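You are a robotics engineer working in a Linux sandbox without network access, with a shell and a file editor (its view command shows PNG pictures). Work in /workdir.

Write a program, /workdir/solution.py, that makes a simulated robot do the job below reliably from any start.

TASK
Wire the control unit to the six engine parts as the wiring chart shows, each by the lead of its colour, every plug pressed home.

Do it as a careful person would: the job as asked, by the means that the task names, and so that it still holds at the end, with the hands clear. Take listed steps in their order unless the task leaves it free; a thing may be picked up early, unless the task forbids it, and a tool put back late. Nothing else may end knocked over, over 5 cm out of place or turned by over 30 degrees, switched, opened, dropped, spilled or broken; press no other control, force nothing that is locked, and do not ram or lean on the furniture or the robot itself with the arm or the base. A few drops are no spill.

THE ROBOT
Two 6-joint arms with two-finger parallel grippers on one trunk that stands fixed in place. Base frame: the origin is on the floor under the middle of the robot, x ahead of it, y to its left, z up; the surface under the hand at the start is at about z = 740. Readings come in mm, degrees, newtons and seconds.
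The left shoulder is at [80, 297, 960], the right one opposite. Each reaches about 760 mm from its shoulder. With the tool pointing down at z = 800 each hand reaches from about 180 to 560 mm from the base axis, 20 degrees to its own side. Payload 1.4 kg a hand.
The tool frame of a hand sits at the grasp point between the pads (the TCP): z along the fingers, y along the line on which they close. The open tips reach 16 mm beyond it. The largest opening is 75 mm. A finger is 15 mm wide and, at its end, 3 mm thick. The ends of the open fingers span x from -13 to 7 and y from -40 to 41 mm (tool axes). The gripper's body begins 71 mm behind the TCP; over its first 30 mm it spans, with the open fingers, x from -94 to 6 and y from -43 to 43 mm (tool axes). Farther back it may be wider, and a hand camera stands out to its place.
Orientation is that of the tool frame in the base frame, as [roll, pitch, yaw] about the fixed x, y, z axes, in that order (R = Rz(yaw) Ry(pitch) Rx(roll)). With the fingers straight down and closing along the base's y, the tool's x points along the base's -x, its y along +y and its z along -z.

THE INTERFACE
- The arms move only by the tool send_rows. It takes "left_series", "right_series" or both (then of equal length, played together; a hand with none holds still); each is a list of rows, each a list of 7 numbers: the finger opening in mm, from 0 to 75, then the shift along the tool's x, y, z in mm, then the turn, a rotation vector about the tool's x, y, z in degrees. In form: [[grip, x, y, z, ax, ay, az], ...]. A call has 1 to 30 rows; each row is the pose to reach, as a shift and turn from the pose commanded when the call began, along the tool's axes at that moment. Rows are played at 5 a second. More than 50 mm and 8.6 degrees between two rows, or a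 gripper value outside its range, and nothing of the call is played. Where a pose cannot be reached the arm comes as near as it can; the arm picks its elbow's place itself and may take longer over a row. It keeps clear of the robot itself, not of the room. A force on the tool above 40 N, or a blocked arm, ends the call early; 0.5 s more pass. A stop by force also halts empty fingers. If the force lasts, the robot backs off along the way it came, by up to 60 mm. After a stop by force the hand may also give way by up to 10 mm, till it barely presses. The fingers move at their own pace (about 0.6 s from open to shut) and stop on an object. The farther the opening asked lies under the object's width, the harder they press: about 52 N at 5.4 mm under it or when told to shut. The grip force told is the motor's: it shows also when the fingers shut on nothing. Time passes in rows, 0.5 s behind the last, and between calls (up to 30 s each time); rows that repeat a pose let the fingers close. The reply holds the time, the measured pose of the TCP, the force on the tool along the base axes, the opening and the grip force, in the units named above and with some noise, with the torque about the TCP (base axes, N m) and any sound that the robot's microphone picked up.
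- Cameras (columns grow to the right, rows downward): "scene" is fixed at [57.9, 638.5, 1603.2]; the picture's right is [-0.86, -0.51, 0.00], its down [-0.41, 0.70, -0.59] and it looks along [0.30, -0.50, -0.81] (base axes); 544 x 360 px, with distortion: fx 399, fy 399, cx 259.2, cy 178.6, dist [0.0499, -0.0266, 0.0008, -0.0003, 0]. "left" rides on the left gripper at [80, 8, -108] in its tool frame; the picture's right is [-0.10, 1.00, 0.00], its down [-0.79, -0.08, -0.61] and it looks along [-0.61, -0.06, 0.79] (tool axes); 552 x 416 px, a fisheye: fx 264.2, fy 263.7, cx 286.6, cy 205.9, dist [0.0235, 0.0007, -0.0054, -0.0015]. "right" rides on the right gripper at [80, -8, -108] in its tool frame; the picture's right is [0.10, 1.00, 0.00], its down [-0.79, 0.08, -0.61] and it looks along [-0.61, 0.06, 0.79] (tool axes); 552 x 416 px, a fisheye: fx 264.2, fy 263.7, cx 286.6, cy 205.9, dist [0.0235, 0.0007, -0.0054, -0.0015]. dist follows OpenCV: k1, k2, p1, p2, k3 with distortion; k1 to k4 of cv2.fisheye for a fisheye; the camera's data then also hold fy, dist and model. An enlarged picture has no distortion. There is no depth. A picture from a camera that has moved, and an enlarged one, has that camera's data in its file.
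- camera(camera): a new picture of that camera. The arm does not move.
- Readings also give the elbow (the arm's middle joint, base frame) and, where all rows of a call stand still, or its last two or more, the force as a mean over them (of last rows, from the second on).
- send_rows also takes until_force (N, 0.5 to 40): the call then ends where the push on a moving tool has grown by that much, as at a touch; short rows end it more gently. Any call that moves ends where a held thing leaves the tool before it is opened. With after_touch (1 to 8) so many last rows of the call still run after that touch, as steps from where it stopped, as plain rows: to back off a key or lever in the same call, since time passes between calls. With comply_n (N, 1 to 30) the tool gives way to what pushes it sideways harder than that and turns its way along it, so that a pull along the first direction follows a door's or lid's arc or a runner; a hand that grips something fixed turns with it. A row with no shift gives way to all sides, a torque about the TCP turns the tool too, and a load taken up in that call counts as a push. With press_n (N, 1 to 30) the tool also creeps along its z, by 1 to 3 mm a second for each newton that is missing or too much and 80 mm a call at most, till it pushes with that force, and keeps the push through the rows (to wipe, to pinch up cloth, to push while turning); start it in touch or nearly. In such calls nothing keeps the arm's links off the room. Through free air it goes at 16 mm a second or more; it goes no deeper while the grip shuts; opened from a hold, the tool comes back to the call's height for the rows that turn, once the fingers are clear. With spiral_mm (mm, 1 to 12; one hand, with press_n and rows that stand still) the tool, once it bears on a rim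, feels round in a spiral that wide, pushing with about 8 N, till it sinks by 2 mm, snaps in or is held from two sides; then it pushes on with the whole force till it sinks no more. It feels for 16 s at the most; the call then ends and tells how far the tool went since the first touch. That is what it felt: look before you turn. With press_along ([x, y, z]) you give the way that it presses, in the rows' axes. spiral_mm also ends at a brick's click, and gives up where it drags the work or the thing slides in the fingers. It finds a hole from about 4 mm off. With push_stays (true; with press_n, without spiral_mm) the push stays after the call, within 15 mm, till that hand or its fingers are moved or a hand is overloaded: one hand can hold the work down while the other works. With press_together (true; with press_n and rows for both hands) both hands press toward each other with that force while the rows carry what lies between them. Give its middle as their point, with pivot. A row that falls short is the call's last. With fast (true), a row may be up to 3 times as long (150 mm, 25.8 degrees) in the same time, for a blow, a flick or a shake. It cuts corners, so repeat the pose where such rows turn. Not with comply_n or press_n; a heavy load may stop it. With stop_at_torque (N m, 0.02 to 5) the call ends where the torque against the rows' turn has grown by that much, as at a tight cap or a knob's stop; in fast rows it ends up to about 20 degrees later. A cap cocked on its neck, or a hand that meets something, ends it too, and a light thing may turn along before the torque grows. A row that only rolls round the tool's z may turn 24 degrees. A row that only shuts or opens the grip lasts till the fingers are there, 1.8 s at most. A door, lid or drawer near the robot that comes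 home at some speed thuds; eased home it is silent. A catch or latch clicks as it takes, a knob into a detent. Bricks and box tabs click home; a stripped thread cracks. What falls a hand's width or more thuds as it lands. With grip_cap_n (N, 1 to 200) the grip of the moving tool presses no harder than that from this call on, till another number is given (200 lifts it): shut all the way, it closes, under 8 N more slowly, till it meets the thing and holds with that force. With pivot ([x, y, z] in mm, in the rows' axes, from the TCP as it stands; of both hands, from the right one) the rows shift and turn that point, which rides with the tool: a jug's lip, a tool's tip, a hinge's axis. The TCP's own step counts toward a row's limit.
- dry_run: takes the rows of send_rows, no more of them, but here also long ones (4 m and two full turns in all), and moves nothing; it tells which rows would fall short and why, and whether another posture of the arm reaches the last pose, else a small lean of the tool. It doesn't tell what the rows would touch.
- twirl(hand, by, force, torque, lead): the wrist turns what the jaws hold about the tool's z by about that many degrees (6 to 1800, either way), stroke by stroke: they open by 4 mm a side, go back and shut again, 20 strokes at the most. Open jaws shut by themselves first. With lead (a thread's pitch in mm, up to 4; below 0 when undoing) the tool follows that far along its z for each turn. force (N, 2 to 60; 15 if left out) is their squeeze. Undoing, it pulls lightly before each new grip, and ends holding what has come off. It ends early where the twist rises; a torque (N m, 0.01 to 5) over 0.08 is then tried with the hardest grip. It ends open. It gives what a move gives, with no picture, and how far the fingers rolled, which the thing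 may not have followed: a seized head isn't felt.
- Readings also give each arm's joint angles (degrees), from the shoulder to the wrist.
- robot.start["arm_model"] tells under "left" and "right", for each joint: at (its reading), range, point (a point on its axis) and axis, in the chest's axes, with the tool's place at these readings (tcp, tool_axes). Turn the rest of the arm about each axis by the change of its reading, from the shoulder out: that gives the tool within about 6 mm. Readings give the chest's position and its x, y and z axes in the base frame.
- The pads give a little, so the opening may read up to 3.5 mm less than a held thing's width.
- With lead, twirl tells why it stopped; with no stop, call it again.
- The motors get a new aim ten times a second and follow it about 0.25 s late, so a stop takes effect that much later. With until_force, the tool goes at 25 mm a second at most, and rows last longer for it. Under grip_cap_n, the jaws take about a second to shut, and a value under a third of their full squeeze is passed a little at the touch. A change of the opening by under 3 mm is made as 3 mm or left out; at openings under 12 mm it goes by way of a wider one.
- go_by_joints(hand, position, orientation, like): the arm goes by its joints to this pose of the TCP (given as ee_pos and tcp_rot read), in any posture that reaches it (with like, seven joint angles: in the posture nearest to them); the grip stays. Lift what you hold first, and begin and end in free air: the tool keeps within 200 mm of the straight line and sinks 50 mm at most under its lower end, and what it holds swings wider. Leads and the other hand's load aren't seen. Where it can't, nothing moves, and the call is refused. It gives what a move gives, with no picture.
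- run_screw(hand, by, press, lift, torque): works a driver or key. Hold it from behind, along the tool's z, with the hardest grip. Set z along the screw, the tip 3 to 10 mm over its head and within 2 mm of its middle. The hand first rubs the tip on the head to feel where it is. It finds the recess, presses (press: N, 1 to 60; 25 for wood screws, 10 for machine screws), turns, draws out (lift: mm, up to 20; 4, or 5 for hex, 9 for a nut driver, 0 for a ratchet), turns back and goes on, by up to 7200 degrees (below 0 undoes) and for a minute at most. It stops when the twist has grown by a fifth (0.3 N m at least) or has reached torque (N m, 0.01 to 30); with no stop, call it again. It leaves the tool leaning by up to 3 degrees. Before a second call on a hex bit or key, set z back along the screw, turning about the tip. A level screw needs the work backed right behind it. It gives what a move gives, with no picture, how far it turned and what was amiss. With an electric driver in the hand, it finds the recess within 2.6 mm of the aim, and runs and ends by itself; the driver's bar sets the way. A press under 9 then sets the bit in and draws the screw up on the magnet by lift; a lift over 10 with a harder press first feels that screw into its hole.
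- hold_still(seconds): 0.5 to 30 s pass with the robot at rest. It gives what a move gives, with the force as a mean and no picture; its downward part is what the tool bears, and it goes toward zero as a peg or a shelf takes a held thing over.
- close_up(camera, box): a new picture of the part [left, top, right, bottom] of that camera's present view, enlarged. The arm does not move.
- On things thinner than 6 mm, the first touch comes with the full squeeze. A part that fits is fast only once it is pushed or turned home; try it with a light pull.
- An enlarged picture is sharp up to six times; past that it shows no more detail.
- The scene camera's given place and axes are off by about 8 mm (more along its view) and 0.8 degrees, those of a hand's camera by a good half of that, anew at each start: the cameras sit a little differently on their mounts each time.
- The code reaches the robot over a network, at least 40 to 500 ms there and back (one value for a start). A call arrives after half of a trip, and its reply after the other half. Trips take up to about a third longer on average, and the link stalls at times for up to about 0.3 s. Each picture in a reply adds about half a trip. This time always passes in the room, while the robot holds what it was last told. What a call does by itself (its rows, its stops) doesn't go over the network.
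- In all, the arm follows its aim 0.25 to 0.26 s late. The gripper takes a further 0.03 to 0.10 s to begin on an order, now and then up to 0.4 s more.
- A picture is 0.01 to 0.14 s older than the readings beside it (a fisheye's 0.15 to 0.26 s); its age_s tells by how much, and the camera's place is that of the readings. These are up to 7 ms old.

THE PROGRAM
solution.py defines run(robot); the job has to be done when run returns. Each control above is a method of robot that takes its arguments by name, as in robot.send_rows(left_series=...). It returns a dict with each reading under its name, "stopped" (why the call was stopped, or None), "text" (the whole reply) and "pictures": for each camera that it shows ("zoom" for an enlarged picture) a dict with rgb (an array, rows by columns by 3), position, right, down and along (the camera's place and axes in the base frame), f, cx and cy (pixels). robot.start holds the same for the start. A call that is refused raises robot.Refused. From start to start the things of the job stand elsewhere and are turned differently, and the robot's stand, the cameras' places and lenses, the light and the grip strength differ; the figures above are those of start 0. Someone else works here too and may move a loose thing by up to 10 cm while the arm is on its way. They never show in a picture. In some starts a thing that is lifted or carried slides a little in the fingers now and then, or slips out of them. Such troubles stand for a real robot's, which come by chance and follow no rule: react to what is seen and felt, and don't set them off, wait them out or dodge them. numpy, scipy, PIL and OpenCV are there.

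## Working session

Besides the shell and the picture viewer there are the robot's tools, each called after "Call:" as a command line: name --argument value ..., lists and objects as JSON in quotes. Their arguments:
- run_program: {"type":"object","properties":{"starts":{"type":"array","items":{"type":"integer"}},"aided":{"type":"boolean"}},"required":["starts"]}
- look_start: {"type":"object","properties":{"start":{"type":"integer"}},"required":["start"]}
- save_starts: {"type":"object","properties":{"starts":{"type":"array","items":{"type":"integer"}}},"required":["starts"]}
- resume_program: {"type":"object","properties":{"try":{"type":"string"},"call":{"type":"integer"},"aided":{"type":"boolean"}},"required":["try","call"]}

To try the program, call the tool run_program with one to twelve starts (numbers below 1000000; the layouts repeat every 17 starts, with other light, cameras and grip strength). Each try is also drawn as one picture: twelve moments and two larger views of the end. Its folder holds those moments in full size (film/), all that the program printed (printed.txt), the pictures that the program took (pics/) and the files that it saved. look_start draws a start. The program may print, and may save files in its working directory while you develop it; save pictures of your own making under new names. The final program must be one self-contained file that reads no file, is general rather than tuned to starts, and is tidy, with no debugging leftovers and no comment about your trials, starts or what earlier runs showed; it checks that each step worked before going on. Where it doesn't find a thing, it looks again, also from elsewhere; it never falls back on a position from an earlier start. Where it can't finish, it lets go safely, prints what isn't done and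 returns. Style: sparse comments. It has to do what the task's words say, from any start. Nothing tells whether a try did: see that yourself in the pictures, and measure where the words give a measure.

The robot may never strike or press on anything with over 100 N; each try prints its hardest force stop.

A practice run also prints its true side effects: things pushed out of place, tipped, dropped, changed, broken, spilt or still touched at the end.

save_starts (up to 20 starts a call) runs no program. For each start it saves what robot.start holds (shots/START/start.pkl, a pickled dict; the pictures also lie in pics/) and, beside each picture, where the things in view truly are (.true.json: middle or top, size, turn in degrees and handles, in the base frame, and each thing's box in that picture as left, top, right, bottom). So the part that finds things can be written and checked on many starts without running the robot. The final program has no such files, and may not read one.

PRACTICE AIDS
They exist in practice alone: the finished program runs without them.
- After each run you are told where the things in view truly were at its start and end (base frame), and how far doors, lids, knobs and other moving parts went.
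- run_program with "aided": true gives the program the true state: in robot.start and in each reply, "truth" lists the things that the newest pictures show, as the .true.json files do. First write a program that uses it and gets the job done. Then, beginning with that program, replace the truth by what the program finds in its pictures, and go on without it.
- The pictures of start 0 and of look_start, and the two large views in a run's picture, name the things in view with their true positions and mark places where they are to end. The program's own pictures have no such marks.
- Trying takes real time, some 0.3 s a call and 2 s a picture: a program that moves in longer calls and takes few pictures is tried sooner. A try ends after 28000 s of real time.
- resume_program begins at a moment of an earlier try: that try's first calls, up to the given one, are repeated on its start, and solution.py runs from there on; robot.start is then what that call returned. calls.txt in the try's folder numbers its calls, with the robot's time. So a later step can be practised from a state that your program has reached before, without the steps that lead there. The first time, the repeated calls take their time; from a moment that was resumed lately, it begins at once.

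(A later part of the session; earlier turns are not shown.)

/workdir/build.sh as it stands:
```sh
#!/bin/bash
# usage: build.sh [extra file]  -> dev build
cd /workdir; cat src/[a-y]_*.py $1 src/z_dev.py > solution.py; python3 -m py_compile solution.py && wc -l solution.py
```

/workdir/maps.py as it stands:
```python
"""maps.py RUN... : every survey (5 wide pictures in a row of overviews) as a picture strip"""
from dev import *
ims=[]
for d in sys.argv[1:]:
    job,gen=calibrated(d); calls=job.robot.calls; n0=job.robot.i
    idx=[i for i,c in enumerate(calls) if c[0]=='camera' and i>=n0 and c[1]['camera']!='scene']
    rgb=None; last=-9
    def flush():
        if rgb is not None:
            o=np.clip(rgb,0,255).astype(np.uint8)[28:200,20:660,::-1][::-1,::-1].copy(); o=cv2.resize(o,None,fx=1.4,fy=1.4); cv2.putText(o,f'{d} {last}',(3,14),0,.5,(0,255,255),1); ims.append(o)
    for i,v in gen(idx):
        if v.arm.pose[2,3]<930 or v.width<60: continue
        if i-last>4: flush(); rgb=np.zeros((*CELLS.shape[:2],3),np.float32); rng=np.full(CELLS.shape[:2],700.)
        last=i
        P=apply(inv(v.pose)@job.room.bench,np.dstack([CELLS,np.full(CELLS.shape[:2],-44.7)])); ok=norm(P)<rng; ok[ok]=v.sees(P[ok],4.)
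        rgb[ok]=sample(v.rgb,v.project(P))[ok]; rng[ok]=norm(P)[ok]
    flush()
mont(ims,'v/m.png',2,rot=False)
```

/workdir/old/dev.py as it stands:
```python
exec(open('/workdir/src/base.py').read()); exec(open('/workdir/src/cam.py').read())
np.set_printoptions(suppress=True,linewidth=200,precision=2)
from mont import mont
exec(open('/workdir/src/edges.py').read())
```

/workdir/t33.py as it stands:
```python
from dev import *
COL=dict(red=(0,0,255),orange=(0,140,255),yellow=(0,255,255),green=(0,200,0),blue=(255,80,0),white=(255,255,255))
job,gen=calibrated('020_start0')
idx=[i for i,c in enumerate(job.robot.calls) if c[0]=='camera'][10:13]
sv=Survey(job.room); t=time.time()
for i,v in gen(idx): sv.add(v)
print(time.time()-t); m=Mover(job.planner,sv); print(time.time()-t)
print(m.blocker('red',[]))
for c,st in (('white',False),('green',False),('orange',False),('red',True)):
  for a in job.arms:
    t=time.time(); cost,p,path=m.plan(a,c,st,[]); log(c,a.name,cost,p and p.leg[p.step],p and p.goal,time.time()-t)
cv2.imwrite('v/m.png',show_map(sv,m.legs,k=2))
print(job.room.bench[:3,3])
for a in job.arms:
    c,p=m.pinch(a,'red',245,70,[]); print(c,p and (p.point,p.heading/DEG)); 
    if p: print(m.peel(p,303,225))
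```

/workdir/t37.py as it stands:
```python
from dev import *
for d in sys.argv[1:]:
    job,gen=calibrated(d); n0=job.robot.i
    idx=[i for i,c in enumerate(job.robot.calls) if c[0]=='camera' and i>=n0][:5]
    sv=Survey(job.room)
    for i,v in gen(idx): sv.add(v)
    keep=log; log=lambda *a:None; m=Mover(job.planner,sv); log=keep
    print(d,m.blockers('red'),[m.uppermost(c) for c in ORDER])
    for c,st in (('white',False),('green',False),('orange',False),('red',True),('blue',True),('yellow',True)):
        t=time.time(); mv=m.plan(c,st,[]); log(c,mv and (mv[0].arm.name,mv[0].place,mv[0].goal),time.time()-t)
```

```bash
cd /workdir && cat src/k_*.py
```

```text
# ---------------------------------------------------------------- the job

DEPTH = 12.5
SEEN_OFF = np.array([2., -.3, -1.2])
STATIONS = (460, 230, 0, -230, -460)


class Job:
    def __init__(self, robot):
        self.arms = left, right = [Arm(robot, name) for name in ('left', 'right')]
        left.partner, right.partner = right, left
        self.calibration = Calibration(self.arms)
        self.room = Room(self.calibration)
        self.planner = Planner(self.room, self.arms)
        self.parked, self.active = set(), None
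        self.map = self.staged = None
        self.expected, self.tried = {}, []
        self.counts = Counter()
        self.plug = self.held = self.other = None

    # ---- getting about and looking

    def travel(self, arm, goal, grip=None):
        if arm.partner not in self.parked:
            self.park(arm.partner)
        self.parked.discard(arm)
        self.active = arm
        if arm.room(arm.solve(goal)) < 0:
            raise Trouble(f'the {arm.name} arm cannot reach that far')
        arm.follow(self.room.route(arm, goal, max(arm.width, grip or 0), (130, 130)), grip, rest=1)
        if not arm.synced and goal[2, 3] > TABLE + 120:
            arm.sync()

    def park(self, arm):
        goal = frame(tool_axes(25 * DEG * arm.side, 12 * DEG), (290, 440 * arm.side, 1010))
        arm.follow(self.room.route(arm, goal, arm.width, (150, 150)))
        self.parked.add(arm)

    def sight(self, arm, slack):
        """Adds a sight of the bench to the calibration, if it is seen well."""
        view = arm.look()
        if not self.calibration.count(arm):
            T, information, share = search_bench(view) or (None, None, 0)
        else:
            T = fit_bench(view, inv(view.pose) @ self.room.bench, self.room.seated_plugs(), slack)[0]
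            T, information, share = fit_bench(view, T, self.room.seated_plugs(), 4)
        if self.room.bench is not None and T is not None: log('sight', share, difference(self.room.bench, view.pose @ T) / (1, 1, 1, DEG, DEG, DEG))
        if share > .45:
            self.calibration.add(view, T, information)

    def calibrate(self, arm):
        s = arm.side
        for x, y, z in ((350, 50 + 100 * s, 945), (320, 50 + 160 * s, 920), (380, 50 + 60 * s, 975), (330, 200 * s, 960)):
            self.travel(arm, frame(tool_axes(0, 38 * DEG), (x, y, z)), 75)
            self.sight(arm, 20)
            if arm not in self.calibration.fingers:
                place, share = fit_fingers(arm.zoom(apply(inv(arm.mount), (0, 0, 5)), 55))
                log('fingers', share, place)
                if share > .5:
                    self.calibration.fingers[arm] = place
            if self.calibration.count(arm) and arm in self.calibration.fingers:
                break
        else:
            raise Trouble(f'the {arm.name} camera does not make out the bench')
        for p, heading, tilt, slack in (((-180, 200 * s, 150), 0, 42, 20), ((-130, -30 * s, 120), 45, 40, 12),
                                        ((-130, 30 * s, 120), -45, 40, 8), ((-100, 110 * s, 180), 0, 15, 8)):
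            p = apply(self.room.bench, p) - Y * (self.room.bench[1, 3] - 150 * s) * .5
            goal = frame(tool_axes(heading * DEG, tilt * DEG), p)
            if arm.room(arm.solve(goal)) > 0:
                self.travel(arm, goal)
                self.sight(arm, slack)

    def overlook(self, y):
        """Takes a camera to where it looks down on the table round this y of the map."""
        x, y, _ = self.room.on_table((-265, np.clip(y, -480, 480)))
        arm = self.active if y * self.active.side > 40 else self.arms[int(y < 0)]
        for tilt, ahead in ((8, 0), (12, 0), (16, 20), (20, 30), (16, 60), (20, 80), (28, 0)):
            goal = frame(tool_axes(0, tilt * DEG), (x + ahead, y, 985))
            if arm.room(arm.solve(goal)) > 4 * DEG:
                break
        self.travel(arm, goal, 75)
        return arm

    def survey(self, stations=STATIONS):
        self.map = Survey(self.room)
        for y in stations[::self.active.side]:
            self.map.add(self.overlook(y).look())
        return self.map

    def locate(self, colour):
        """The loose plugs of a colour."""
        wanted, plugs = len(self.room.free_sockets(colour)), []
        for stations in [self.expected.get(colour, 0.)], STATIONS:
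            for full, place in self.survey(stations).blobs(colour)[:wanted + 2]:
                plug = Plug(colour, self.room.on_table(place, BODY[2]))
                if len(plugs) == wanted or full < .55 and plugs or any(norm(plug.place - other.place) < 16 for other in plugs):
                    continue
                arm = self.active if abs(self.active.pose[1, 3] - plug.place[1]) < 170 else self.overlook(place[1])
                if plug.look(arm, 14) and all(norm(plug.place - other.place) > 12 for other in plugs):
                    plugs.append(plug)
            if len(plugs) == wanted:
                break
        return plugs

    # ---- leads

    def haul(self, arm, corners, colour, least, stride):
        """Follows a path with a lead in the fingers, as long as it stays there and comes along freely."""
        path = [q for a, b in zip([arm.q] + corners, corners) for q in arm.steps(a, b, stride)]
        for first in range(0, len(path), 5):
            part = path[first:first + 5]
            arm.follow(part, stride=40)
            lag = norm(arm.pose[:3, 3] - arm.true_pose(part[-1])[:3, 3])
            if lag > 12: log('lag', lag, arm.force)
            if arm.width < least:
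                raise Trouble(f'the {colour} lead slipped out of the fingers')
            if lag > 20:
                arm.follow(path[max(first - 3, 0):first + 4][::-1], stride=36)
                raise Trouble(f'the {colour} lead is caught')

    def move_lead(self, colour, pinch, path, middle):
        arm = pinch.arm
        self.tried.append(pinch.place)
        self.travel(arm, shifted(pinch.pose, Z * 48), PINCH_OPENING)
        near = Survey(self.room)
        near.add(arm.look())
        shifts = np.mgrid[-14:15, -14:15].reshape(2, -1).T
        fits = on_map(cv2.GaussianBlur(near.cables[colour], (0, 0), 1), pinch.shape + shifts[:, None]).mean(1) - norm(shifts) / 100
        log('recentre', fits.max(), shifts[fits.argmax()])
        if fits.max() < .35:
            raise Trouble(f'the {colour} lead is no longer there')
        goal = shifted(pinch.pose, self.room.bench[:3, :2] @ shifts[fits.argmax()])
        arm.glide(shifted(goal, Z * 30), stride=7)
        for rise in (16, 6, -2.5):
            arm.creep(goal[:3, 3] + Z * rise - arm.pose[:3, 3], 4)
        arm.set_grip(0)
        log('pinch', arm.width, arm.pose[:3, 3] - goal[:3, 3])
        if not .7 < arm.width < 5.5:
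            raise Trouble(f'the fingers did not get the {colour} cable alone')
        self.expected[colour] = middle[1]
        self.haul(arm, path[:7], colour, .4, 24)
        arm.play([arm.aim] * 4)
        arm.follow(path[7:], stride=16, rest=1)
        self.tried.pop()
        self.let_go(arm, PINCH_OPENING)

    def arrange(self, colour):
        """Makes one move toward this lead's lying on top, ready to be wired, with no other lead in its area."""
        mover = Mover(self.planner, self.survey())
        if not mover.legs[colour]:
            raise Trouble(f'no loose {colour} plug in sight')
        self.expected[colour] = mover.legs[colour][0][0, 1]
        blockers = mover.blockers(colour) if colour in mover.loose else []
        for other in blockers + [colour]:
            first = mover.uppermost(other)
            if (first != colour or other != colour) and self.counts['cleared', colour, first] < 2:
                self.counts['cleared', colour, first] += 1
                move = mover.plan(first, False, self.tried)
                if move:
                    log('PLAN park', first, move[0].arm.name, move[0].place, move[0].goal)
                    return self.move_lead(first, *move)
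        self.counts['staged', colour] += 1
        move = mover.plan(colour, True, self.tried)
        if move or self.counts['staged', colour] > 2:
            self.staged = colour
        move = move or mover.plan(colour, False, self.tried)
        if not move:
            self.staged = colour
            raise Trouble(f'no way to move the {colour} lead')
        log('PLAN stage', colour, self.staged, move[0].arm.name, move[0].place, move[0].goal)
        self.move_lead(colour, *move)

    # ---- plugs

    def pick(self, arm, plug, grasp, repeats):
        """Takes a plug and lifts it clear of the table."""
        def tool(rise, offset=0.):
            T = shifted(grasp.tool(plug.pose), Z * rise + unit(plug.pose[:3, 0] * (1, 1, 0)) * offset)
            if self.room.clearance(T, OPENING) < -1:
                raise Trouble(f'no room for the hand at the {plug.colour} plug')
            return T

        self.travel(arm, tool(48), OPENING)
        if not plug.look(arm, 14):
            raise Trouble(f'the {plug.colour} plug is no longer there')
        arm.glide(tool(34), stride=7)
        arm.creep(tool(22)[:3, 3] - arm.pose[:3, 3], 5)
        if not plug.look(arm, 6) or norm(difference(arm.pose, tool(22))[3:]) > 15 * DEG:
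            raise Trouble(f'the {plug.colour} plug has moved')
        crowding, offset, rise = plug.landing()
        if repeats:
            offset, rise = (offset, -24, 0, 22)[repeats % 4], 4
        if offset:
            arm.creep(tool(20, offset)[:3, 3] - arm.pose[:3, 3], 5)
        for goal in [tool(rise + 9, offset), tool(rise, offset)] + [tool(rise, offset / 3)] * bool(offset):
            arm.creep(goal[:3, 3] - arm.pose[:3, 3], 4)
        for _ in range(3):
            miss = tool(rise)[:3, 3] - arm.pose[:3, 3]
            if norm(miss * (1, 1, 1.6)) < 2.5 or arm.pose[2, 3] - arm.true_pose(arm.aim)[2, 3] > 14:
                break
            arm.creep(miss)
        log('down', crowding, offset, rise, difference(plug.pose, shifted(plug.pose, arm.pose[:3, 3] - tool(rise)[:3, 3]))[:3], arm.force)
        if tool(rise)[2, 3] - arm.pose[2, 3] < -4:
            raise Trouble(f'the fingers do not get down beside the {plug.colour} plug')
        held = inv(arm.pose) @ plug.pose
        arm.set_grip(0)
        log('grip', arm.width)
        if not (17.5 < arm.width < 20.3 or 11.5 < arm.width < 14.5):
            raise Trouble(f'the {plug.colour} plug is not held squarely')
        along = unit(held[:3, 0] * (1, 0, 1))
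        across = np.c_[along, Y, np.cross(along, Y)] @ about(0, np.pi / 2 * (arm.width < 16))
        self.plug, self.held = plug, frame(across, held[:3, 3] * (1, 0, 1))
        nose = apply(inv(self.room.bench), apply(plug.pose, X * NOSE_TIP))[0]
        back = -plug.pose[:3, 0] * 26 * (plug.covered() or offset < 0) - X * max(nose + 42, 0)
        if norm(back):
            arm.creep(back * (1, 1, 0) + Z * 7, 7)
        arm.creep(Z * 45, 9)
        self.check_held(arm, arm.zoom(apply(inv(arm.mount), self.held[:3, 3]), 40))

    def check_held(self, arm, view):
        """Measures how the plug sits between the fingers."""
        T = inv(arm.mount) @ self.held
        spread = [8, .7, 8, .02, .1, .02] if arm.width > 16 else [8, 8, .7, .02, .02, .1]
        score, start = match_held(view, T, self.plug.colour)
        fits = [fit_plug(view, pose, self.plug.colour, spread, 2, frame(pose[:3, :3], T[:3, 3])) for pose in (T, start)]
        fit, share = fits[int(fits[1][1] > fits[0][1] + .03)]
        log('held', score, fits[0][1], fits[1][1], difference(T, fit) / (1, 1, 1, DEG, DEG, DEG), arm.width)
        if arm.width < 10 or score + share < .5 or share < .33:
            raise Trouble(f'the {self.plug.colour} plug does not sit in the fingers')
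        self.held = arm.mount @ fit

    def carry(self, arm, goal):
        self.haul(arm, self.room.route(arm, goal, OPENING, (100, 100)), self.plug.colour, 10, 22)

    def lay_down(self, arm):
        colour = self.plug.colour
        goal = self.planner.resting_place(arm, self.plug, self.held, self.other, self.map.gaps(set(CHART) - {colour}))
        place = (goal @ self.held)[:3, 3]
        log('lay', self.room.mapped(place), heading_of(goal @ self.held) / DEG)
        self.carry(arm, shifted(goal, Z * 30))
        for rise in (12, 1.5):
            arm.creep(goal[:3, 3] + Z * rise - arm.pose[:3, 3], 5)
        self.expected[colour] = self.room.mapped(place)[1]
        self.let_go(arm)

    def let_go(self, arm, grip=OPENING - 3):
        self.plug = None
        arm.set_grip(grip)
        arm.creep(Z * 45 - X * 10, 8)

    def measure(self, arm, name, socket):
        """Measures the socket's place and the plug's seat in the fingers in one enlarged picture."""
        camera, mouth = arm.pose @ arm.mount, frame(p=Y * SOCKETS[name])
        view = arm.zoom((apply(inv(camera) @ socket, Z * 4) + apply(inv(arm.mount), self.held[:3, 3])) / 2, 44)
        self.check_held(arm, view)
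        bench = socket @ inv(mouth)
        T, _, share = fit_bench(view, inv(camera) @ bench, self.room.seated_plugs() + [inv(bench) @ arm.pose @ self.held], 3)
        log('bench', share, difference(socket, camera @ T @ mouth) / (1, 1, 1, DEG, DEG, DEG))
        if share > .4:
            socket = frame(socket[:3, :3], (camera @ T @ mouth)[:3, 3])
        log('nose', self.nose(arm, socket), difference(socket, arm.pose @ self.held)[3:] / DEG, arm.force)
        return socket

    def nose(self, arm, socket):
        """How far the nose is into the socket, to its left and above its middle."""
        return apply(inv(socket) @ arm.pose @ self.held, X * NOSE_TIP) - SEEN_OFF

    def press(self, arm, start, depths, forces):
        """Presses along the socket, one row for each depth beyond the start and its force."""
        way, point = self.room.bench[:3, 0], apply(self.held, NOSE)
        aims = [arm.leaning(arm.inverse(shifted(start, way * depth)), point, way * force) for depth, force in zip(depths, forces)]
        before = arm.pose
        try:
            arm.play(aims)
        except Trouble as trouble:
            log('press stop', trouble)
        log('press', max(forces), arm.pose[:3, 3] - before[:3, 3], arm.force, 'snap' in arm.sounds and 'snap')

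    def entered(self, arm, socket):
        depth, side, up = self.nose(arm, socket)
        return depth > 0 and abs(side) < 2.2 and abs(up) < 1.6

    def insert(self, arm, name):
        socket = self.room.bench @ frame(p=Y * SOCKETS[name])
        # The approach slants where the first joint would otherwise stand still, within its play.
        azimuth = arm.solve(self.room.socket(name) @ inv(self.held))[0]
        slant = np.copysign(max(.4 - abs(azimuth), 0), azimuth)

        def target(gap):
            return np.array([-gap, slant * max(gap - 3, 0), -.2])

        def tool(gap):
            return socket @ frame(p=target(gap) - X * NOSE_TIP) @ inv(self.held)

        def advance(gap, gain=1.):
            arm.creep(socket[:3, :3] @ ((target(gap) - self.nose(arm, socket)) * (1, gain, gain)))

        self.carry(arm, tool(64))
        self.sight(arm, 5)
        socket = self.measure(arm, name, self.room.bench @ frame(p=Y * SOCKETS[name]))
        arm.heard('snap')
        for _ in range(4):
            if not self.planner.serves(arm, name, self.held, 2):
                break
            arm.glide(tool(48), stride=4)
            advance(35)
            for gap, gain in ((23, 1), (12, .9), (3.5, .8)):
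                socket = self.measure(arm, name, socket)
                advance(gap, gain)
            socket = self.measure(arm, name, socket)
            if np.abs(self.nose(arm, socket)[1:]).max() < 2.4:
                advance(-1.5, .8)
                log('touch', self.nose(arm, socket))
                start = arm.forward(arm.aim)
                self.press(arm, start, np.linspace(0, 2, 6), (1, 2, 3, 4, 5, 5))
                socket = self.measure(arm, name, socket)
                if not self.entered(arm, socket):
                    self.press(arm, start, (1, 0, 0), (3, 1, 0))
                elif self.press_home(arm, name, socket, start):
                    self.room.seated[name] = self.plug.colour
                    return self.let_go(arm)
                else:
                    break
            for gap in (10, 60):
                arm.creep(socket[:3, 0] * (-gap - self.nose(arm, socket)[0]), 3 if gap < 20 else 8)
            arm.glide(tool(64))
        raise Trouble(f'the {self.plug.colour} plug does not go into socket {name}')

    def press_home(self, arm, name, socket, start):
        """Presses harder and harder until the plug snaps in, and tells whether it did."""
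        for top in (22, 28, 34):
            way = np.clip(DEPTH - self.nose(arm, socket)[0], 3, 9)
            rising, falling = np.linspace(6, top, 7), np.linspace(top, 0, 7)[1:]
            self.press(arm, start, np.r_[np.linspace(2, way, 7), [way] * 9], np.r_[rising, top, top, falling, 0])
            if arm.heard('snap'):
                return True
            socket, start = self.measure(arm, name, socket), arm.forward(arm.q)
            if not self.entered(arm, socket):
                return False
        return self.nose(arm, socket)[0] > DEPTH - 2

    def advance(self, colour):
        """Takes the next step toward wiring a lead."""
        whole = len(self.room.free_sockets(colour)) == 2
        if whole and self.staged != colour:
            return self.arrange(colour)
        options, plugs = [], self.locate(colour)
        for plug in plugs:
            other = next((other for other in plugs if other is not plug), None)
            repeats = sum(norm(place - self.room.mapped(plug.place)) < 15 for place in self.tried)
            options += [(cost + 3 * repeats, plug, other, repeats, *way) for cost, *way in self.planner.options(plug, other)]
        cost, plug, other, repeats, arm, grasp, name = min(options, key=lambda option: option[0], default=[np.inf] + [None] * 6)
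        log('best', cost, name)
        if cost > 9 and (not options or self.counts['staged', colour] < 3 + self.counts['failed', colour] / 2 and not on_edge(plug.pose)):
            self.staged = None
            return self.arrange(colour)
        log('PLAN', colour, self.room.mapped(plug.place), heading_of(plug.pose) / DEG, arm.name, grasp.name, name, cost)
        seats = [self.room.socket(name)[:3, 3] for name in CHART[colour] if name in self.room.seated]
        self.other = (seats + [(other or plug).place])[0]
        self.tried.append(self.room.mapped(plug.place))
        self.pick(arm, plug, grasp, repeats)
        self.tried.pop()
        if name is None or arm.width < 16 or not self.planner.serves(arm, name, self.held, 2):
            return self.lay_down(arm)
        self.insert(arm, name)
        log('SEATED', name)
        self.expected[colour] = self.room.mapped(self.other)[1]
        self.tried.clear()

    def recover(self):
        """Lays down what the hand holds and lifts it clear."""
        arm = self.active
        if self.plug is not None and arm.width > 10:
            with suppress(Trouble):
                gap = apply(inv(self.room.bench) @ arm.pose @ self.held, X * NOSE_TIP)[0]
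                if gap > -45:
                    arm.creep(-self.room.bench[:3, 0] * (gap + 45), 4)
                return self.lay_down(arm)
        if arm.grip < 10 and arm.width > .4 and arm.pose[2, 3] > TABLE + 35:
            place = np.clip(self.room.mapped(arm.pose[:3, 3]), (-230, -540), (-110, 540))
            path = dangling(self.room, arm, [(self.room.on_table(place, 25), heading_of(arm.pose) + np.pi)])
            if path:
                arm.follow(path, stride=15)
        if arm.grip < 10 or arm.pose[2, 3] < TABLE + 60:
            self.let_go(arm)

    def work(self):
        for arm in self.arms[::-1]:
            self.calibrate(arm)
        log('BENCH', self.room.bench[:3, 3])
        for _ in range(60):
            left = [colour for colour in ORDER if self.room.free_sockets(colour) and self.counts['failed', colour] < 8]
            if not left:
                break
            colour = min(left, key=lambda colour: self.counts['failed', colour] // 5)
            try:
                self.advance(colour)
            except Trouble as trouble:
                log('TROUBLE', trouble)
                self.counts['failed', colour] += 1
                try:
                    self.recover()
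                except Trouble as trouble:
                    log('TROUBLE in recover', trouble)
        for arm in self.arms:
            self.park(arm)
        print('seated', len(self.room.seated), [(key[1], n) for key, n in self.counts.items() if key[0] == 'failed'])


def run(robot):
    Job(robot).work()
```

```bash
cd /workdir && sed -i 's/job\.robot/job.arms[0].robot/g' t37.py maps.py t33.py && time python3 t37.py 021_start0 021_start1 021_start2 021_start11 022_start8 022_start5
```

```text
legs blue ((1.98 [ -86. -168.]) (1.98 [-132. -166.]))
legs red ((1.95 [-72.  32.]) (1.94 [-116.   14.]))
legs yellow ((1.99 [-176. -160.]) (1.99 [-224. -162.]) (1.57 [-178. -198.]) (1.51 [-178. -228.]))
legs green ((1.97 [-196.  194.]) (1.96 [-242.  188.]))
legs orange ((1.98 [-230.  -14.]) (1.97 [-186.  -22.]))
legs white ((1.97 [-54. 168.]) (1.97 [-98. 156.]))
blockers ((0.19 orange) (0.82 white))
021_start0 ['white', 'orange'] ['red', 'blue', 'green', 'yellow', 'orange', 'white']
white (left [-139.13  383.19] ([-250.  565.] -40.0 225.0 0.0 2.2)) 1.21
green (left [-261.07  411.66] ([-250.  325.] 60.0 225.0 0.0 0.84)) 1.0
orange (left [-174.18  154.42] ([-280.  580.] -40.0 275.0 2.5 6.31)) 0.86
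red (left [ -36.19 -178.65] ([-85. 280.] 100.0 260.0 2.77 3.89)) 0.84
blue (right [-145.16 -388.54] ([-160.  -65.] -70.0 245.0 1.0 8.72)) 2.67
yellow (right [-202.05 -390.8 ] ([-235. -275.] 60.0 225.0 0.4 9.78)) 2.09
legs blue ((1.99 [ -40. -250.]) (1.98 [ -82. -232.]))
legs red ((1.94 [-96. 102.]) (1.88 [-54. 108.]))
legs yellow ((1.99 [-174. -266.]) (1.98 [-216. -248.]))
legs green ((1.96 [-214.  238.]) (1.88 [-176.  214.]))
legs orange ((1.97 [-212. -128.]) (1.85 [-252. -148.]) (0.96 [  -4. -100.]) (0.91 [ -32. -120.]))
legs white ((1.93 [-66. 234.]) (1.85 [-108.  202.]))
blockers ((0.43 green) (0.52 white))
over white green 14 -6.47
over green white 12 5.7
021_start1 ['white', 'green'] ['red', 'blue', 'green', 'yellow', 'orange', 'green']
white (left [-218.51  403.21] ([-235.  355.] 50.0 225.0 0.0 1.44)) 1.11
green (left [-77.58 411.53] ([-220.   40.] -60.0 225.0 0.0 0.53)) 0.93
orange (left [-290.61   20.57] ([-250.  295.] 70.0 265.0 2.4 2.66)) 0.65
red (left [-30.28  23.71] ([-235.  400.] -70.0 350.0 7.31 4.03)) 1.35
blue (right [-156.26 -449.11] ([-235. -200.] 70.0 225.0 0.0 7.44)) 0.92
yellow (right [-279.13 -466.35] ([-250. -305.] 50.0 225.0 0.4 2.86)) 0.92
legs blue ((1.99 [ -54. -168.]) (1.95 [ -10. -156.]))
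legs red ((1.97 [-120.   62.]) (1.97 [-162.   44.]))
legs yellow ((1.99 [-162. -166.]) (1.99 [-114. -158.]) (1.6 [-110. -196.]) (1.55 [ -88. -354.]))
legs green ((1.97 [-186.  178.]) (1.97 [-232.  186.]))
legs orange ((1.98 [-258.  -28.]) (1.98 [-214.  -16.]))
legs white ((1.97 [-60. 156.]) (1.9 [-14. 148.]))
blockers ((0.15 green) (0.58 white))
021_start2 ['white'] ['red', 'blue', 'green', 'yellow', 'orange', 'white']
white (left [-22.33 377.82] ([-250.  565.] -40.0 225.0 1.0 2.2)) 1.0
green (left [-185.45  406.13] ([-250.  325.] 60.0 225.0 0.0 0.84)) 0.73
orange (left [-248.96  124.59] ([-100.  220.] 90.0 325.0 6.3 4.84)) 0.64
red (left [ -38.74 -125.65] ([-115.  265.] -90.0 265.0 3.16 3.12)) 0.55
blue (left [ -45.15 -319.69] ([-55. 220.] 110.0 280.0 3.86 4.63)) 0.58
yellow (right [-140.7 -369.5] ([-190. -125.] -70.0 265.0 2.16 4.31)) 8.49
legs blue ((1.87 [ -48. -124.]) (1.83 [  -6. -102.]))
legs red ((1.97 [-88.   0.]) (1.93 [-42. -10.]))
legs yellow ((1.99 [-184. -182.]) (1.98 [-226. -202.]) (1.51 [-108. -362.]) (1.5 [-108. -386.]))
legs green ((1.97 [-192.  194.]) (1.96 [-236.  208.]))
legs orange ((1.97 [-178.  -58.]) (1.95 [-224.  -64.]) (0.91 [ -74. -112.]))
legs white ((1.95 [-78. 166.]) (1.46 [-36. 146.]))
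blockers ((0.2 green) (0.0 orange) (0.58 white))
021_start11 ['white', 'green'] ['red', 'blue', 'green', 'yellow', 'orange', 'white']
white (left [-34.91 337.28] ([-280.  580.] -30.0 230.0 1.25 3.81)) 0.55
green (left [-156.5   415.93] ([-235.  355.] 50.0 225.0 0.0 0.88)) 0.75
orange (left [-227.26  168.91] ([-265.  400.] 40.0 230.0 1.4 3.46)) 0.84
red (left [-132.27 -221.92] ([-205.  340.] 70.0 225.0 0.0 3.8)) 0.54
blue None 0.76
yellow (right [-107.16 -389.4 ] ([-250. -170.] -60.0 245.0 1.01 2.92)) 1.04
legs blue ((1.99 [ -26. -238.]) (1.99 [ -70. -226.]))
legs red ((1.86 [-70.  88.]) (1.84 [-116.  104.]))
legs yellow ((1.99 [-184. -264.]) (1.98 [-230. -260.]) (1.47 [-190. -320.]) (1.46 [-200. -394.]))
legs green ((1.97 [-200.  216.]) (1.96 [-244.  204.]))
legs orange ((1.96 [-182. -130.]) (1.9 [-226. -112.]) (1.77 [-116.    6.]) (1.74 [-102.   36.]))
legs white ((1.97 [-56. 218.]) (1.96 [-10. 208.]))
blockers ((0.26 orange) (0.38 white))
over orange red 13 -12.4
over red orange 8 7.99
022_start8 ['white', 'orange'] ['red', 'blue', 'green', 'yellow', 'red', 'white']
white (left [-27.63 436.09] ([-250.  565.] -40.0 230.0 0.75 2.32)) 0.55
green (left [-283.31  426.09] ([-250.  310.] 70.0 225.0 0.0 0.81)) 0.51
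orange (left [-102.11   67.24] ([-175.  310.] 70.0 255.0 6.08 2.49)) 0.45
red (left [-199.61 -110.03] ([-130.  145.] 90.0 230.0 7.74 2.59)) 0.52
blue (right [-112.49 -452.73] ([-265. -275.] 40.0 225.0 0.0 9.98)) 1.14
yellow (right [-235.05 -483.53] ([-190. -290.] 60.0 225.0 0.9 5.59)) 1.05
legs blue ((1.98 [ -94. -240.]) (1.97 [ -52. -262.]))
legs red ((1.96 [-112.   10.]) (1.96 [-154.  -12.]))
legs yellow ((1.99 [-180. -240.]) (1.98 [-224. -230.]) (1.46 [-194. -298.]) (1.45 [-204. -380.]))
legs green ((1.97 [-180.  212.]) (1.96 [-226.  202.]))
legs orange ((1.99 [-140. -158.]) (1.97 [-186. -152.]))
legs white ((1.98 [-62. 110.]) (1.97 [-18. 106.]))
blockers ((0.02 green) (0.02 orange) (0.72 white))
022_start5 ['white'] ['red', 'blue', 'green', 'yellow', 'orange', 'white']
white (left [-36.86 326.1 ] ([-250.  565.] -40.0 225.0 1.0 2.2)) 0.97
green (left [-241.32  427.96] ([-220.  325.] 60.0 240.0 0.75 1.08)) 0.77
orange (left [-198.68   70.78] ([-250.  565.] -40.0 225.0 0.0 2.28)) 0.46
red (left [ -57.42 -204.99] ([-115.  175.] 90.0 250.0 2.25 2.69)) 0.79
blue (right [-183.29 -448.2 ] ([-250.  -95.] 50.0 225.0 0.0 10.67)) 1.12
yellow (right [-219.71 -453.45] ([ -70. -305.] -120.0 250.0 2.12 7.33)) 0.74
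real	1m58.470s
user	2m23.873s
sys	0m1.453s
```

```bash
cd /workdir && ./build.sh && cat key.sh rng.sh ins.py
```

```text
1909 solution.py
#!/bin/bash
# key.sh RUNDIR : key lines
grep -hE "PLAN|TROUBLE|SEATED|lay |REGRIP|order|stop|cpu|pop|Error|Refused|BENCH" runs/$1/out.txt | cut -c1-150
#!/bin/bash
# rng.sh RUN lo hi [grep pattern]
awk -v lo=$2 -v hi=$3 '{n=substr($1,2)+0; if(n>=lo&&n<=hi)print}' runs/$1/out.txt | grep -E "${4:-.}" | cut -c1-140 | head -45
import sys,glob,re
for d in sorted(glob.glob('runs/'+sys.argv[1]+'*')):
    L=open(d+'/out.txt').read().split('\n'); plan=''
    for i,l in enumerate(L):
        if 'PLAN' in l: plan=' '.join(re.sub(r'\[[^\]]*\]','',l).split()[1:])
        if ' touch ' in l:
            f=lambda l:'('+' '.join('%.1f'%float(x) for x in re.findall(r'\[([^\]]*)\]',l)[1].split())+')'
            pre=[x for x in L[:i] if ' nose ' in x][-1]; out=[f(pre),'ang',' '.join('%.0f'%float(x) for x in re.findall(r'\[([^\]]*)\]',pre)[2].split()),'t',f(l)]
            for x in L[i+1:i+40]:
                if 'PLAN' in x or ' touch ' in x: break
                if ' nose ' in x and len(out)<12: out.append(f(x))
                if ' press ' in x and 'stop' not in x: out.append('P'+x.split()[2][:2]+('s' if 'snap' in x else ''))
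                if 'SEATED' in x or 'TROUBLE' in x: out.append(x.split()[1]); break
            w=plan.split(); print(d[14:],l.split()[0],w[0],w[2][0],w[-2],*out)
```

Call:
run_program --starts '[0,1,2,5]'

```text
start 0: the program ran to its end; ended at 1662 s after 916 calls; force stops 0; side effects: none; picture: runs/023_start0/film.png
truly, at the start (base frame, mm): blue lead middle [372.0, -159.0, 743.0]; blue plug middle [356.0, -31.0, 747.0], turned -3.0 degrees; blue plug middle [402.0, -33.0, 747.0], turned -3.0 degrees; red lead middle [444.0, 46.0, 743.0]; red plug middle [372.0, 155.0, 747.0], turned 23.0 degrees; red plug middle [414.0, 173.0, 747.0], turned 23.0 degrees; yellow lead middle [289.0, -153.0, 743.0]; yellow plug middle [265.0, -25.0, 747.0], turned 0.0 degrees; yellow plug middle [311.0, -25.0, 747.0], turned 0.0 degrees; green lead middle [248.0, 459.0, 743.0]; green plug middle [246.0, 329.0, 747.0], turned -171.0 degrees; green plug middle [291.0, 336.0, 747.0], turned -171.0 degrees; orange lead middle [279.0, 235.0, 743.0]; orange plug middle [258.0, 128.0, 747.0], turned 170.0 degrees; orange plug middle [304.0, 120.0, 747.0], turned 170.0 degrees; white lead middle [377.0, 429.0, 743.0]
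truly, at the end (base frame, mm): blue lead middle [376.0, 323.0, 763.0]; blue plug middle [479.0, 240.0, 788.0], turned -90.0 degrees; red lead middle [410.0, 351.0, 768.0]; red plug middle [479.0, 200.0, 788.0], turned -90.0 degrees; red plug middle [479.0, 502.0, 788.0], turned -89.0 degrees; yellow lead middle [363.0, 61.0, 761.0]; yellow plug middle [479.0, 160.0, 788.0], turned -90.0 degrees; yellow plug middle [479.0, -36.0, 788.0], turned -90.0 degrees; green lead middle [382.0, 220.0, 762.0]; green plug middle [479.0, 316.0, 788.0], turned -90.0 degrees; green plug middle [479.0, 120.0, 788.0], turned -90.0 degrees; orange lead middle [429.0, -63.0, 782.0]; orange plug middle [479.0, 80.0, 788.0], turned -90.0 degrees; orange plug middle [479.0, -222.0, 788.0], turned -90.0 degrees; white lead middle [373.0, -36.0, 765.0]; white plug middle [479.0, 40.0, 788.0], turned -90.0 degrees
seated 12 [('red', 1)]

start 1: the program ran to its end; ended at 1282 s after 748 calls; force stops 0; side effects: none; picture: runs/023_start1/film.png
truly, at the start (base frame, mm): blue lead middle [426.0, -221.0, 743.0]; blue plug middle [454.0, -94.0, 747.0], turned -23.0 degrees; blue plug middle [497.0, -112.0, 747.0], turned -23.0 degrees; red lead middle [497.0, 116.0, 743.0]; red plug middle [442.0, 234.0, 747.0], turned 15.0 degrees; red plug middle [486.0, 246.0, 747.0], turned 15.0 degrees; yellow lead middle [295.0, -236.0, 743.0]; yellow plug middle [320.0, -108.0, 747.0], turned -22.0 degrees; yellow plug middle [363.0, -125.0, 747.0], turned -22.0 degrees; green lead middle [410.0, 472.0, 745.0]; green plug middle [323.0, 376.0, 747.0], turned 147.0 degrees; green plug middle [360.0, 352.0, 748.0], turned 146.0 degrees; orange lead middle [247.0, 114.0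, 741.0]; orange plug middle [287.0, -10.0, 747.0], turned -152.0 degrees; orange plug middle [327.0, 11.0, 747.0], turned -152.0 degrees; white lead middle [379.0, 466.0, 744.0]
truly, at the end (base frame, mm): blue lead middle [423.0, 321.0, 763.0]; blue plug middle [529.0, 240.0, 788.0], turned -90.0 degrees; blue plug middle [529.0, 406.0, 788.0], turned -90.0 degrees; red lead middle [458.0, 350.0, 767.0]; red plug middle [529.0, 200.0, 788.0], turned -90.0 degrees; red plug middle [529.0, 502.0, 788.0], turned -89.0 degrees; yellow lead middle [413.0, 62.0, 761.0]; yellow plug middle [529.0, 160.0, 789.0], turned -89.0 degrees; yellow plug middle [528.0, -35.0, 788.0], turned -92.0 degrees; green lead middle [434.0, 213.0, 763.0]; green plug middle [528.0, 316.0, 788.0], turned -88.0 degrees; green plug middle [529.0, 120.0, 788.0], turned -90.0 degrees; orange lead middle [431.0, -65.0, 765.0]; orange plug middle [529.0, -222.0, 788.0], turned -90.0 degrees; orange plug middle [529.0, 80.0, 788.0], turned -88.0 degrees; white lead middle [423.0, -37.0, 766.0]
seated 12 []

start 2: the program ran to its end; ended at 3212 s after 1698 calls; force stops 0; side effects: none; picture: runs/023_start2/film.png
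truly, at the start (base frame, mm): blue lead middle [473.0, -142.0, 772.0]; blue plug middle [431.0, -33.0, 747.0], turned 13.0 degrees; blue plug middle [475.0, -21.0, 747.0], turned 14.0 degrees; red lead middle [400.0, 77.0, 743.0]; red plug middle [325.0, 183.0, 747.0], turned 25.0 degrees; red plug middle [367.0, 203.0, 747.0], turned 25.0 degrees; yellow lead middle [369.0, -155.0, 743.0]; yellow plug middle [326.0, -32.0, 747.0], turned 9.0 degrees; yellow plug middle [372.0, -25.0, 747.0], turned 9.0 degrees; green lead middle [294.0, 451.0, 743.0]; green plug middle [255.0, 327.0, 747.0], turned 173.0 degrees; green plug middle [301.0, 321.0, 747.0], turned 173.0 degrees; orange lead middle [219.0, 244.0, 743.0]; orange plug middle [230.0, 114.0, 747.0], turned -165.0 degrees; orange plug middle [274.0, 126.0, 747.0], turned -165.0 degrees; white lead middle [463.0, 422.0, 743.0]
truly, at the end (base frame, mm): blue lead middle [406.0, 343.0, 785.0]; blue plug middle [479.0, 406.0, 788.0], turned -90.0 degrees; blue plug middle [479.0, 240.0, 788.0], turned -90.0 degrees; red lead middle [410.0, 355.0, 767.0]; red plug middle [479.0, 200.0, 788.0], turned -91.0 degrees; red plug middle [479.0, 502.0, 788.0], turned -89.0 degrees; yellow lead middle [363.0, 66.0, 760.0]; yellow plug middle [479.0, 160.0, 788.0], turned -90.0 degrees; yellow plug middle [479.0, -36.0, 788.0], turned -90.0 degrees; green lead middle [380.0, 221.0, 763.0]; green plug middle [479.0, 316.0, 787.0], turned -90.0 degrees; green plug middle [479.0, 120.0, 787.0], turned -90.0 degrees; orange lead middle [367.0, -35.0, 764.0]; orange plug middle [391.0, -217.0, 750.0], turned -112.0 degrees; orange plug middle [478.0, 79.0, 787.0], turned -86.0 degrees; white lead middle [307.0, 632.0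, 745.0]
seated 9 []

start 5: the program ran to its end; ended at 2590 s after 1604 calls; force stops 1, the hardest at 40 N; side effects: none; picture: runs/023_start5/film.png
truly, at the start (base frame, mm): blue lead middle [352.0, -324.0, 743.0]; blue plug middle [392.0, -201.0, 747.0], turned -27.0 degrees; blue plug middle [433.0, -222.0, 747.0], turned -27.0 degrees; red lead middle [408.0, -74.0, 743.0]; red plug middle [332.0, 32.0, 747.0], turned 26.0 degrees; red plug middle [373.0, 52.0, 747.0], turned 26.0 degrees; yellow lead middle [267.0, -322.0, 743.0]; yellow plug middle [264.0, -191.0, 747.0], turned -4.0 degrees; yellow plug middle [307.0, -200.0, 747.0], turned -14.0 degrees; green lead middle [260.0, 375.0, 743.0]; green plug middle [262.0, 245.0, 747.0], turned -169.0 degrees; green plug middle [307.0, 253.0, 747.0], turned -169.0 degrees; orange lead middle [304.0, 16.0, 743.0]; orange plug middle [299.0, -107.0, 747.0], turned 174.0 degrees; orange plug middle [345.0, -112.0, 747.0], turned 174.0 degrees; white lead middle [456.0, 274.0, 743.0]
truly, at the end (base frame, mm): blue lead middle [338.0, 134.0, 767.0]; blue plug middle [412.0, 203.0, 768.0], turned -75.0 degrees; blue plug middle [479.0, 140.0, 788.0], turned -91.0 degrees; red lead middle [418.0, 249.0, 766.0]; red plug middle [479.0, 100.0, 788.0], turned -91.0 degrees; red plug middle [479.0, 401.0, 788.0], turned -87.0 degrees; yellow lead middle [267.0, -322.0, 743.0]; yellow plug middle [264.0, -191.0, 747.0], turned -4.0 degrees; yellow plug middle [307.0, -200.0, 747.0], turned -14.0 degrees; green lead middle [260.0, 379.0, 743.0]; green plug middle [261.0, 244.0, 747.0], turned -172.0 degrees; green plug middle [322.0, 267.0, 747.0], turned -161.0 degrees; orange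 lead middle [305.0, 16.0, 743.0]; orange plug middle [299.0, -106.0, 747.0], turned 172.0 degrees; orange plug middle [345.0, -111.0, 747.0], turned 176.0 degrees; white lead middle [306.0, 522.0, 744.0]
seated 3 [('blue', 5)]
```

View /workdir/runs/023_start0/film.png

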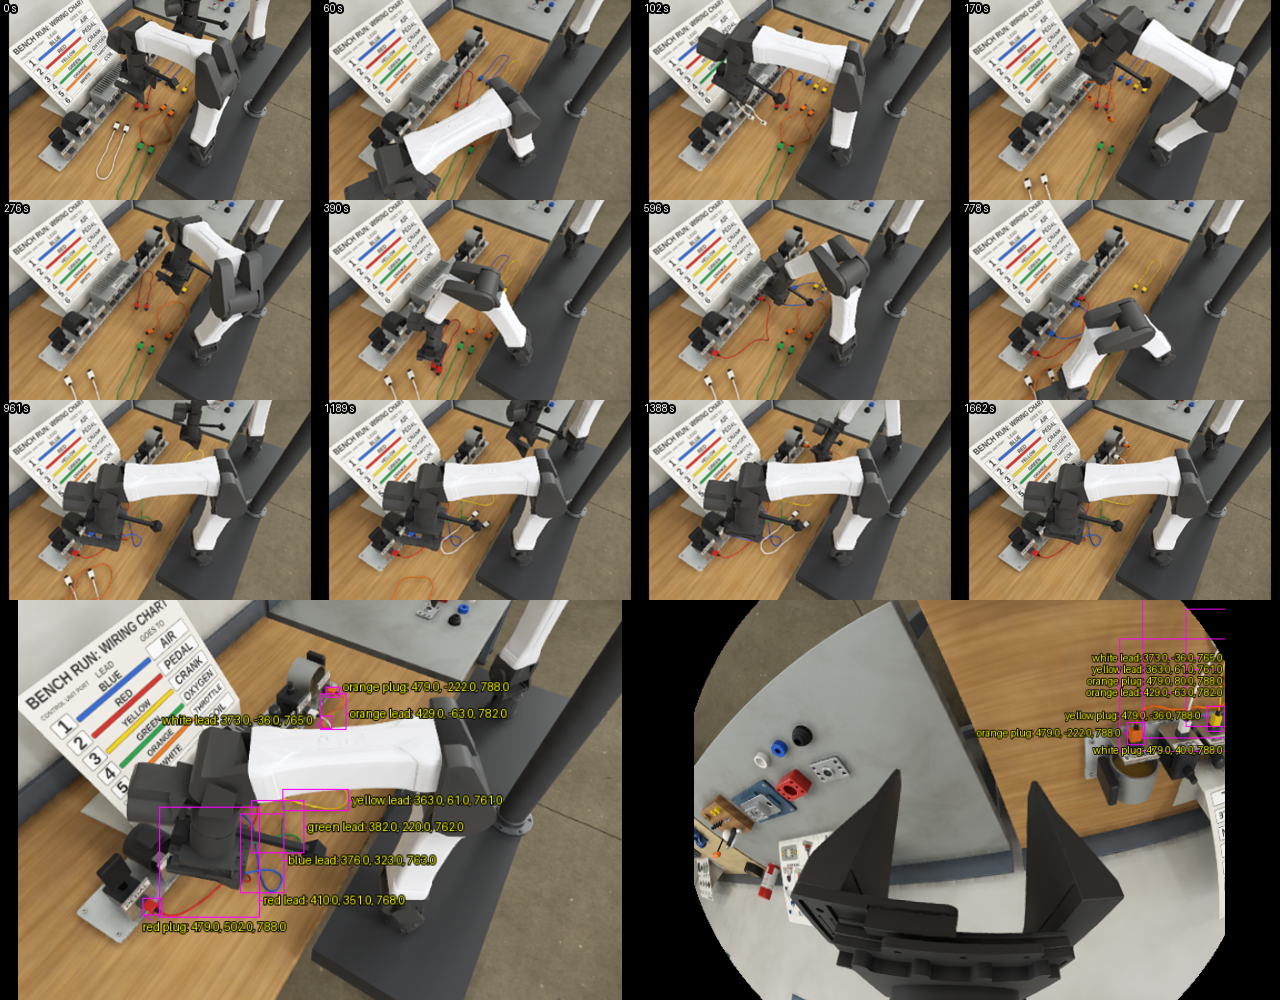

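```bash
cd /workdir && ./key.sh 023_start0; echo; ./key.sh 023_start1
```

```text
[26] BENCH [486.38 143.63 787.  ]
[37] PLAN park white left [-140.3   380.67] ([-250.  565.] -40.0 225.0 0.0 2.2)
[66] PLAN park orange left [-175.38  153.68] ([-160.  280.] 80.0 275.0 2.5 6.4)
[104] PLAN park orange left [-118.49  282.84] ([-235.  -95.] 90.0 225.0 0.0 4.17)
[134] PLAN stage red red left [ -28.26 -182.13] ([-115.   85.] 90.0 230.0 1.45 2.61)
[159] PLAN red [-148.16  313.58] 105.55 left (31 False 0) PEDAL 1.53
[169] TROUBLE the fingers do not get down beside the red plug
[175] PLAN red [-149.25  318.31] 109.27 left (31 False 0) PEDAL 4.63
[215] SEATED PEDAL
[218] PLAN red [-186.51  419.91] 87.46 left (31 False 0) 2 1.13
[254] SEATED 2
[265] PLAN stage blue blue right [-128.93 -396.15] ([-250. -215.] 50.0 225.0 0.0 7.84)
[289] PLAN blue [-142.24  -34.37] 53.65 left (31 False 0) 1 0.43
[322] SEATED 1
[325] PLAN blue [ -72.53 -114.32] -32.08 left (31 False 0) AIR 0.96
[357] SEATED AIR
[368] PLAN park orange left [-213.29  -61.03] ([-130.  325.] 80.0 225.0 0.0 2.78)
[399] PLAN stage green green left [-257.72  413.22] ([-190.  160.] -70.0 225.0 0.0 2.07)
[423] PLAN green [-72.83 -27.33] -67.92 left (31 False 0) 4 0.13
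[458] SEATED 4
[461] PLAN green [-101.11  -92.57] -27.06 left (31 False 0) OXYGEN 0.7
[495] SEATED OXYGEN
[506] PLAN stage yellow yellow right [-191.14 -388.46] ([-250. -290.] 50.0 230.0 0.25 3.05)
[530] PLAN yellow [ -62.4  -166.18] 42.58 right (31 False 0) CRANK 0.22
[562] SEATED CRANK
[566] PLAN yellow [-104.62 -101.75] 23.42 left (31 False 0) 3 0.43
[597] SEATED 3
[608] PLAN park white left [-247.47  546.78] ([-145.  250.] -110.0 225.0 0.0 1.11)
[640] PLAN stage orange orange left [-185.73  372.14] ([-220.  -95.] -60.0 225.0 0.0 2.37)
[669] PLAN orange [ -84.98 -243.05] -55.45 right (31 False 0) THROTTLE 1.66
[750] SEATED THROTTLE
[753] PLAN orange [-126.09 -301.33] 67.52 right (31 False 0) 5 2.51
[786] SEATED 5
[797] PLAN stage white white left [-121.8   244.67] ([-175.   40.] 90.0 245.0 1.0 4.54)
[825] PLAN white [-158.4  247.6] 99.55 left (31 False 0) 6 7.15
[874] SEATED 6
[877] PLAN white [-218.16  203.9 ] 92.43 left (38 False 10) COIL 4.88
[914] SEATED COIL
[916] cpu 106.85

[26] BENCH [538.44 140.17 787.  ]
[37] PLAN park green left [-88.4  418.05] ([-220.   25.] -60.0 225.0 0.0 0.54)
[70] PLAN park white left [-242.45  391.39] ([-235.  355.] 50.0 225.0 0.0 1.44)
[103] PLAN stage red red left [ -46.38 -106.5 ] ([-160.   85.] 80.0 230.0 0.92 2.52)
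[126] PLAN red [-116.47  300.77] 82.25 left (31 False 0) PEDAL 0.76
[163] SEATED PEDAL
[166] PLAN red [-49.69 318.23] -25.79 left (31 False 10) 2 1.9
[202] SEATED 2
[213] PLAN stage blue blue right [-170.18 -436.93] ([-190.  -80.] -70.0 245.0 1.0 6.53)
[239] PLAN blue [ -70.8  -264.08] -62.25 left (31 False 0) 1 4.47
[275] SEATED 1
[279] PLAN blue [-135.76 -255.91] -76.93 left (31 False 0) AIR 1.37
[318] SEATED AIR
[329] PLAN stage green green left [-223.21   25.65] ([-250.  130.] -50.0 225.0 0.0 1.91)
[351] PLAN green [-92.85  -4.84] -54.2 left (31 False 0) 4 0.17
[385] SEATED 4
[388] PLAN green [-139.49 -105.16] -39.3 left (31 False 0) OXYGEN 0.75
[422] press stop the left arm stopped short: stopped in row 10 (left hand): the arm was blocked; the commanded pose is now the measured one
[424] SEATED OXYGEN
[437] PLAN stage yellow yellow right [-278.31 -466.57] ([-220. -305.] 60.0 225.0 0.4 2.62)
[460] PLAN yellow [ -72.86 -153.23] 61.34 right (31 False 0) CRANK 0.14
[493] SEATED CRANK
[497] PLAN yellow [-136.08  -98.63] 38.11 left (31 False 0) 3 0.39
[528] SEATED 3
[539] PLAN stage orange orange left [-291.19   25.48] ([-235.   10.] -70.0 300.0 4.3 2.94)
[564] PLAN orange [-186.06 -134.42] -61.86 left (31 False 0) 5 3.9
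[600] SEATED 5
[604] PLAN orange [-175.63 -193.11] -68.92 right (23 False 0) THROTTLE 3.0
[637] SEATED THROTTLE
[648] PLAN stage white white left [-233.64  360.29] ([-235.  -65.] -60.0 225.0 0.0 4.06)
[676] PLAN white [ -93.53 -206.06] -58.83 right (31 False 0) COIL -0.79
[708] SEATED COIL
[711] PLAN white [-105.29 -313.58] -14.99 right (31 False 0) 6 3.22
[746] SEATED 6
[748] cpu 90.0
```

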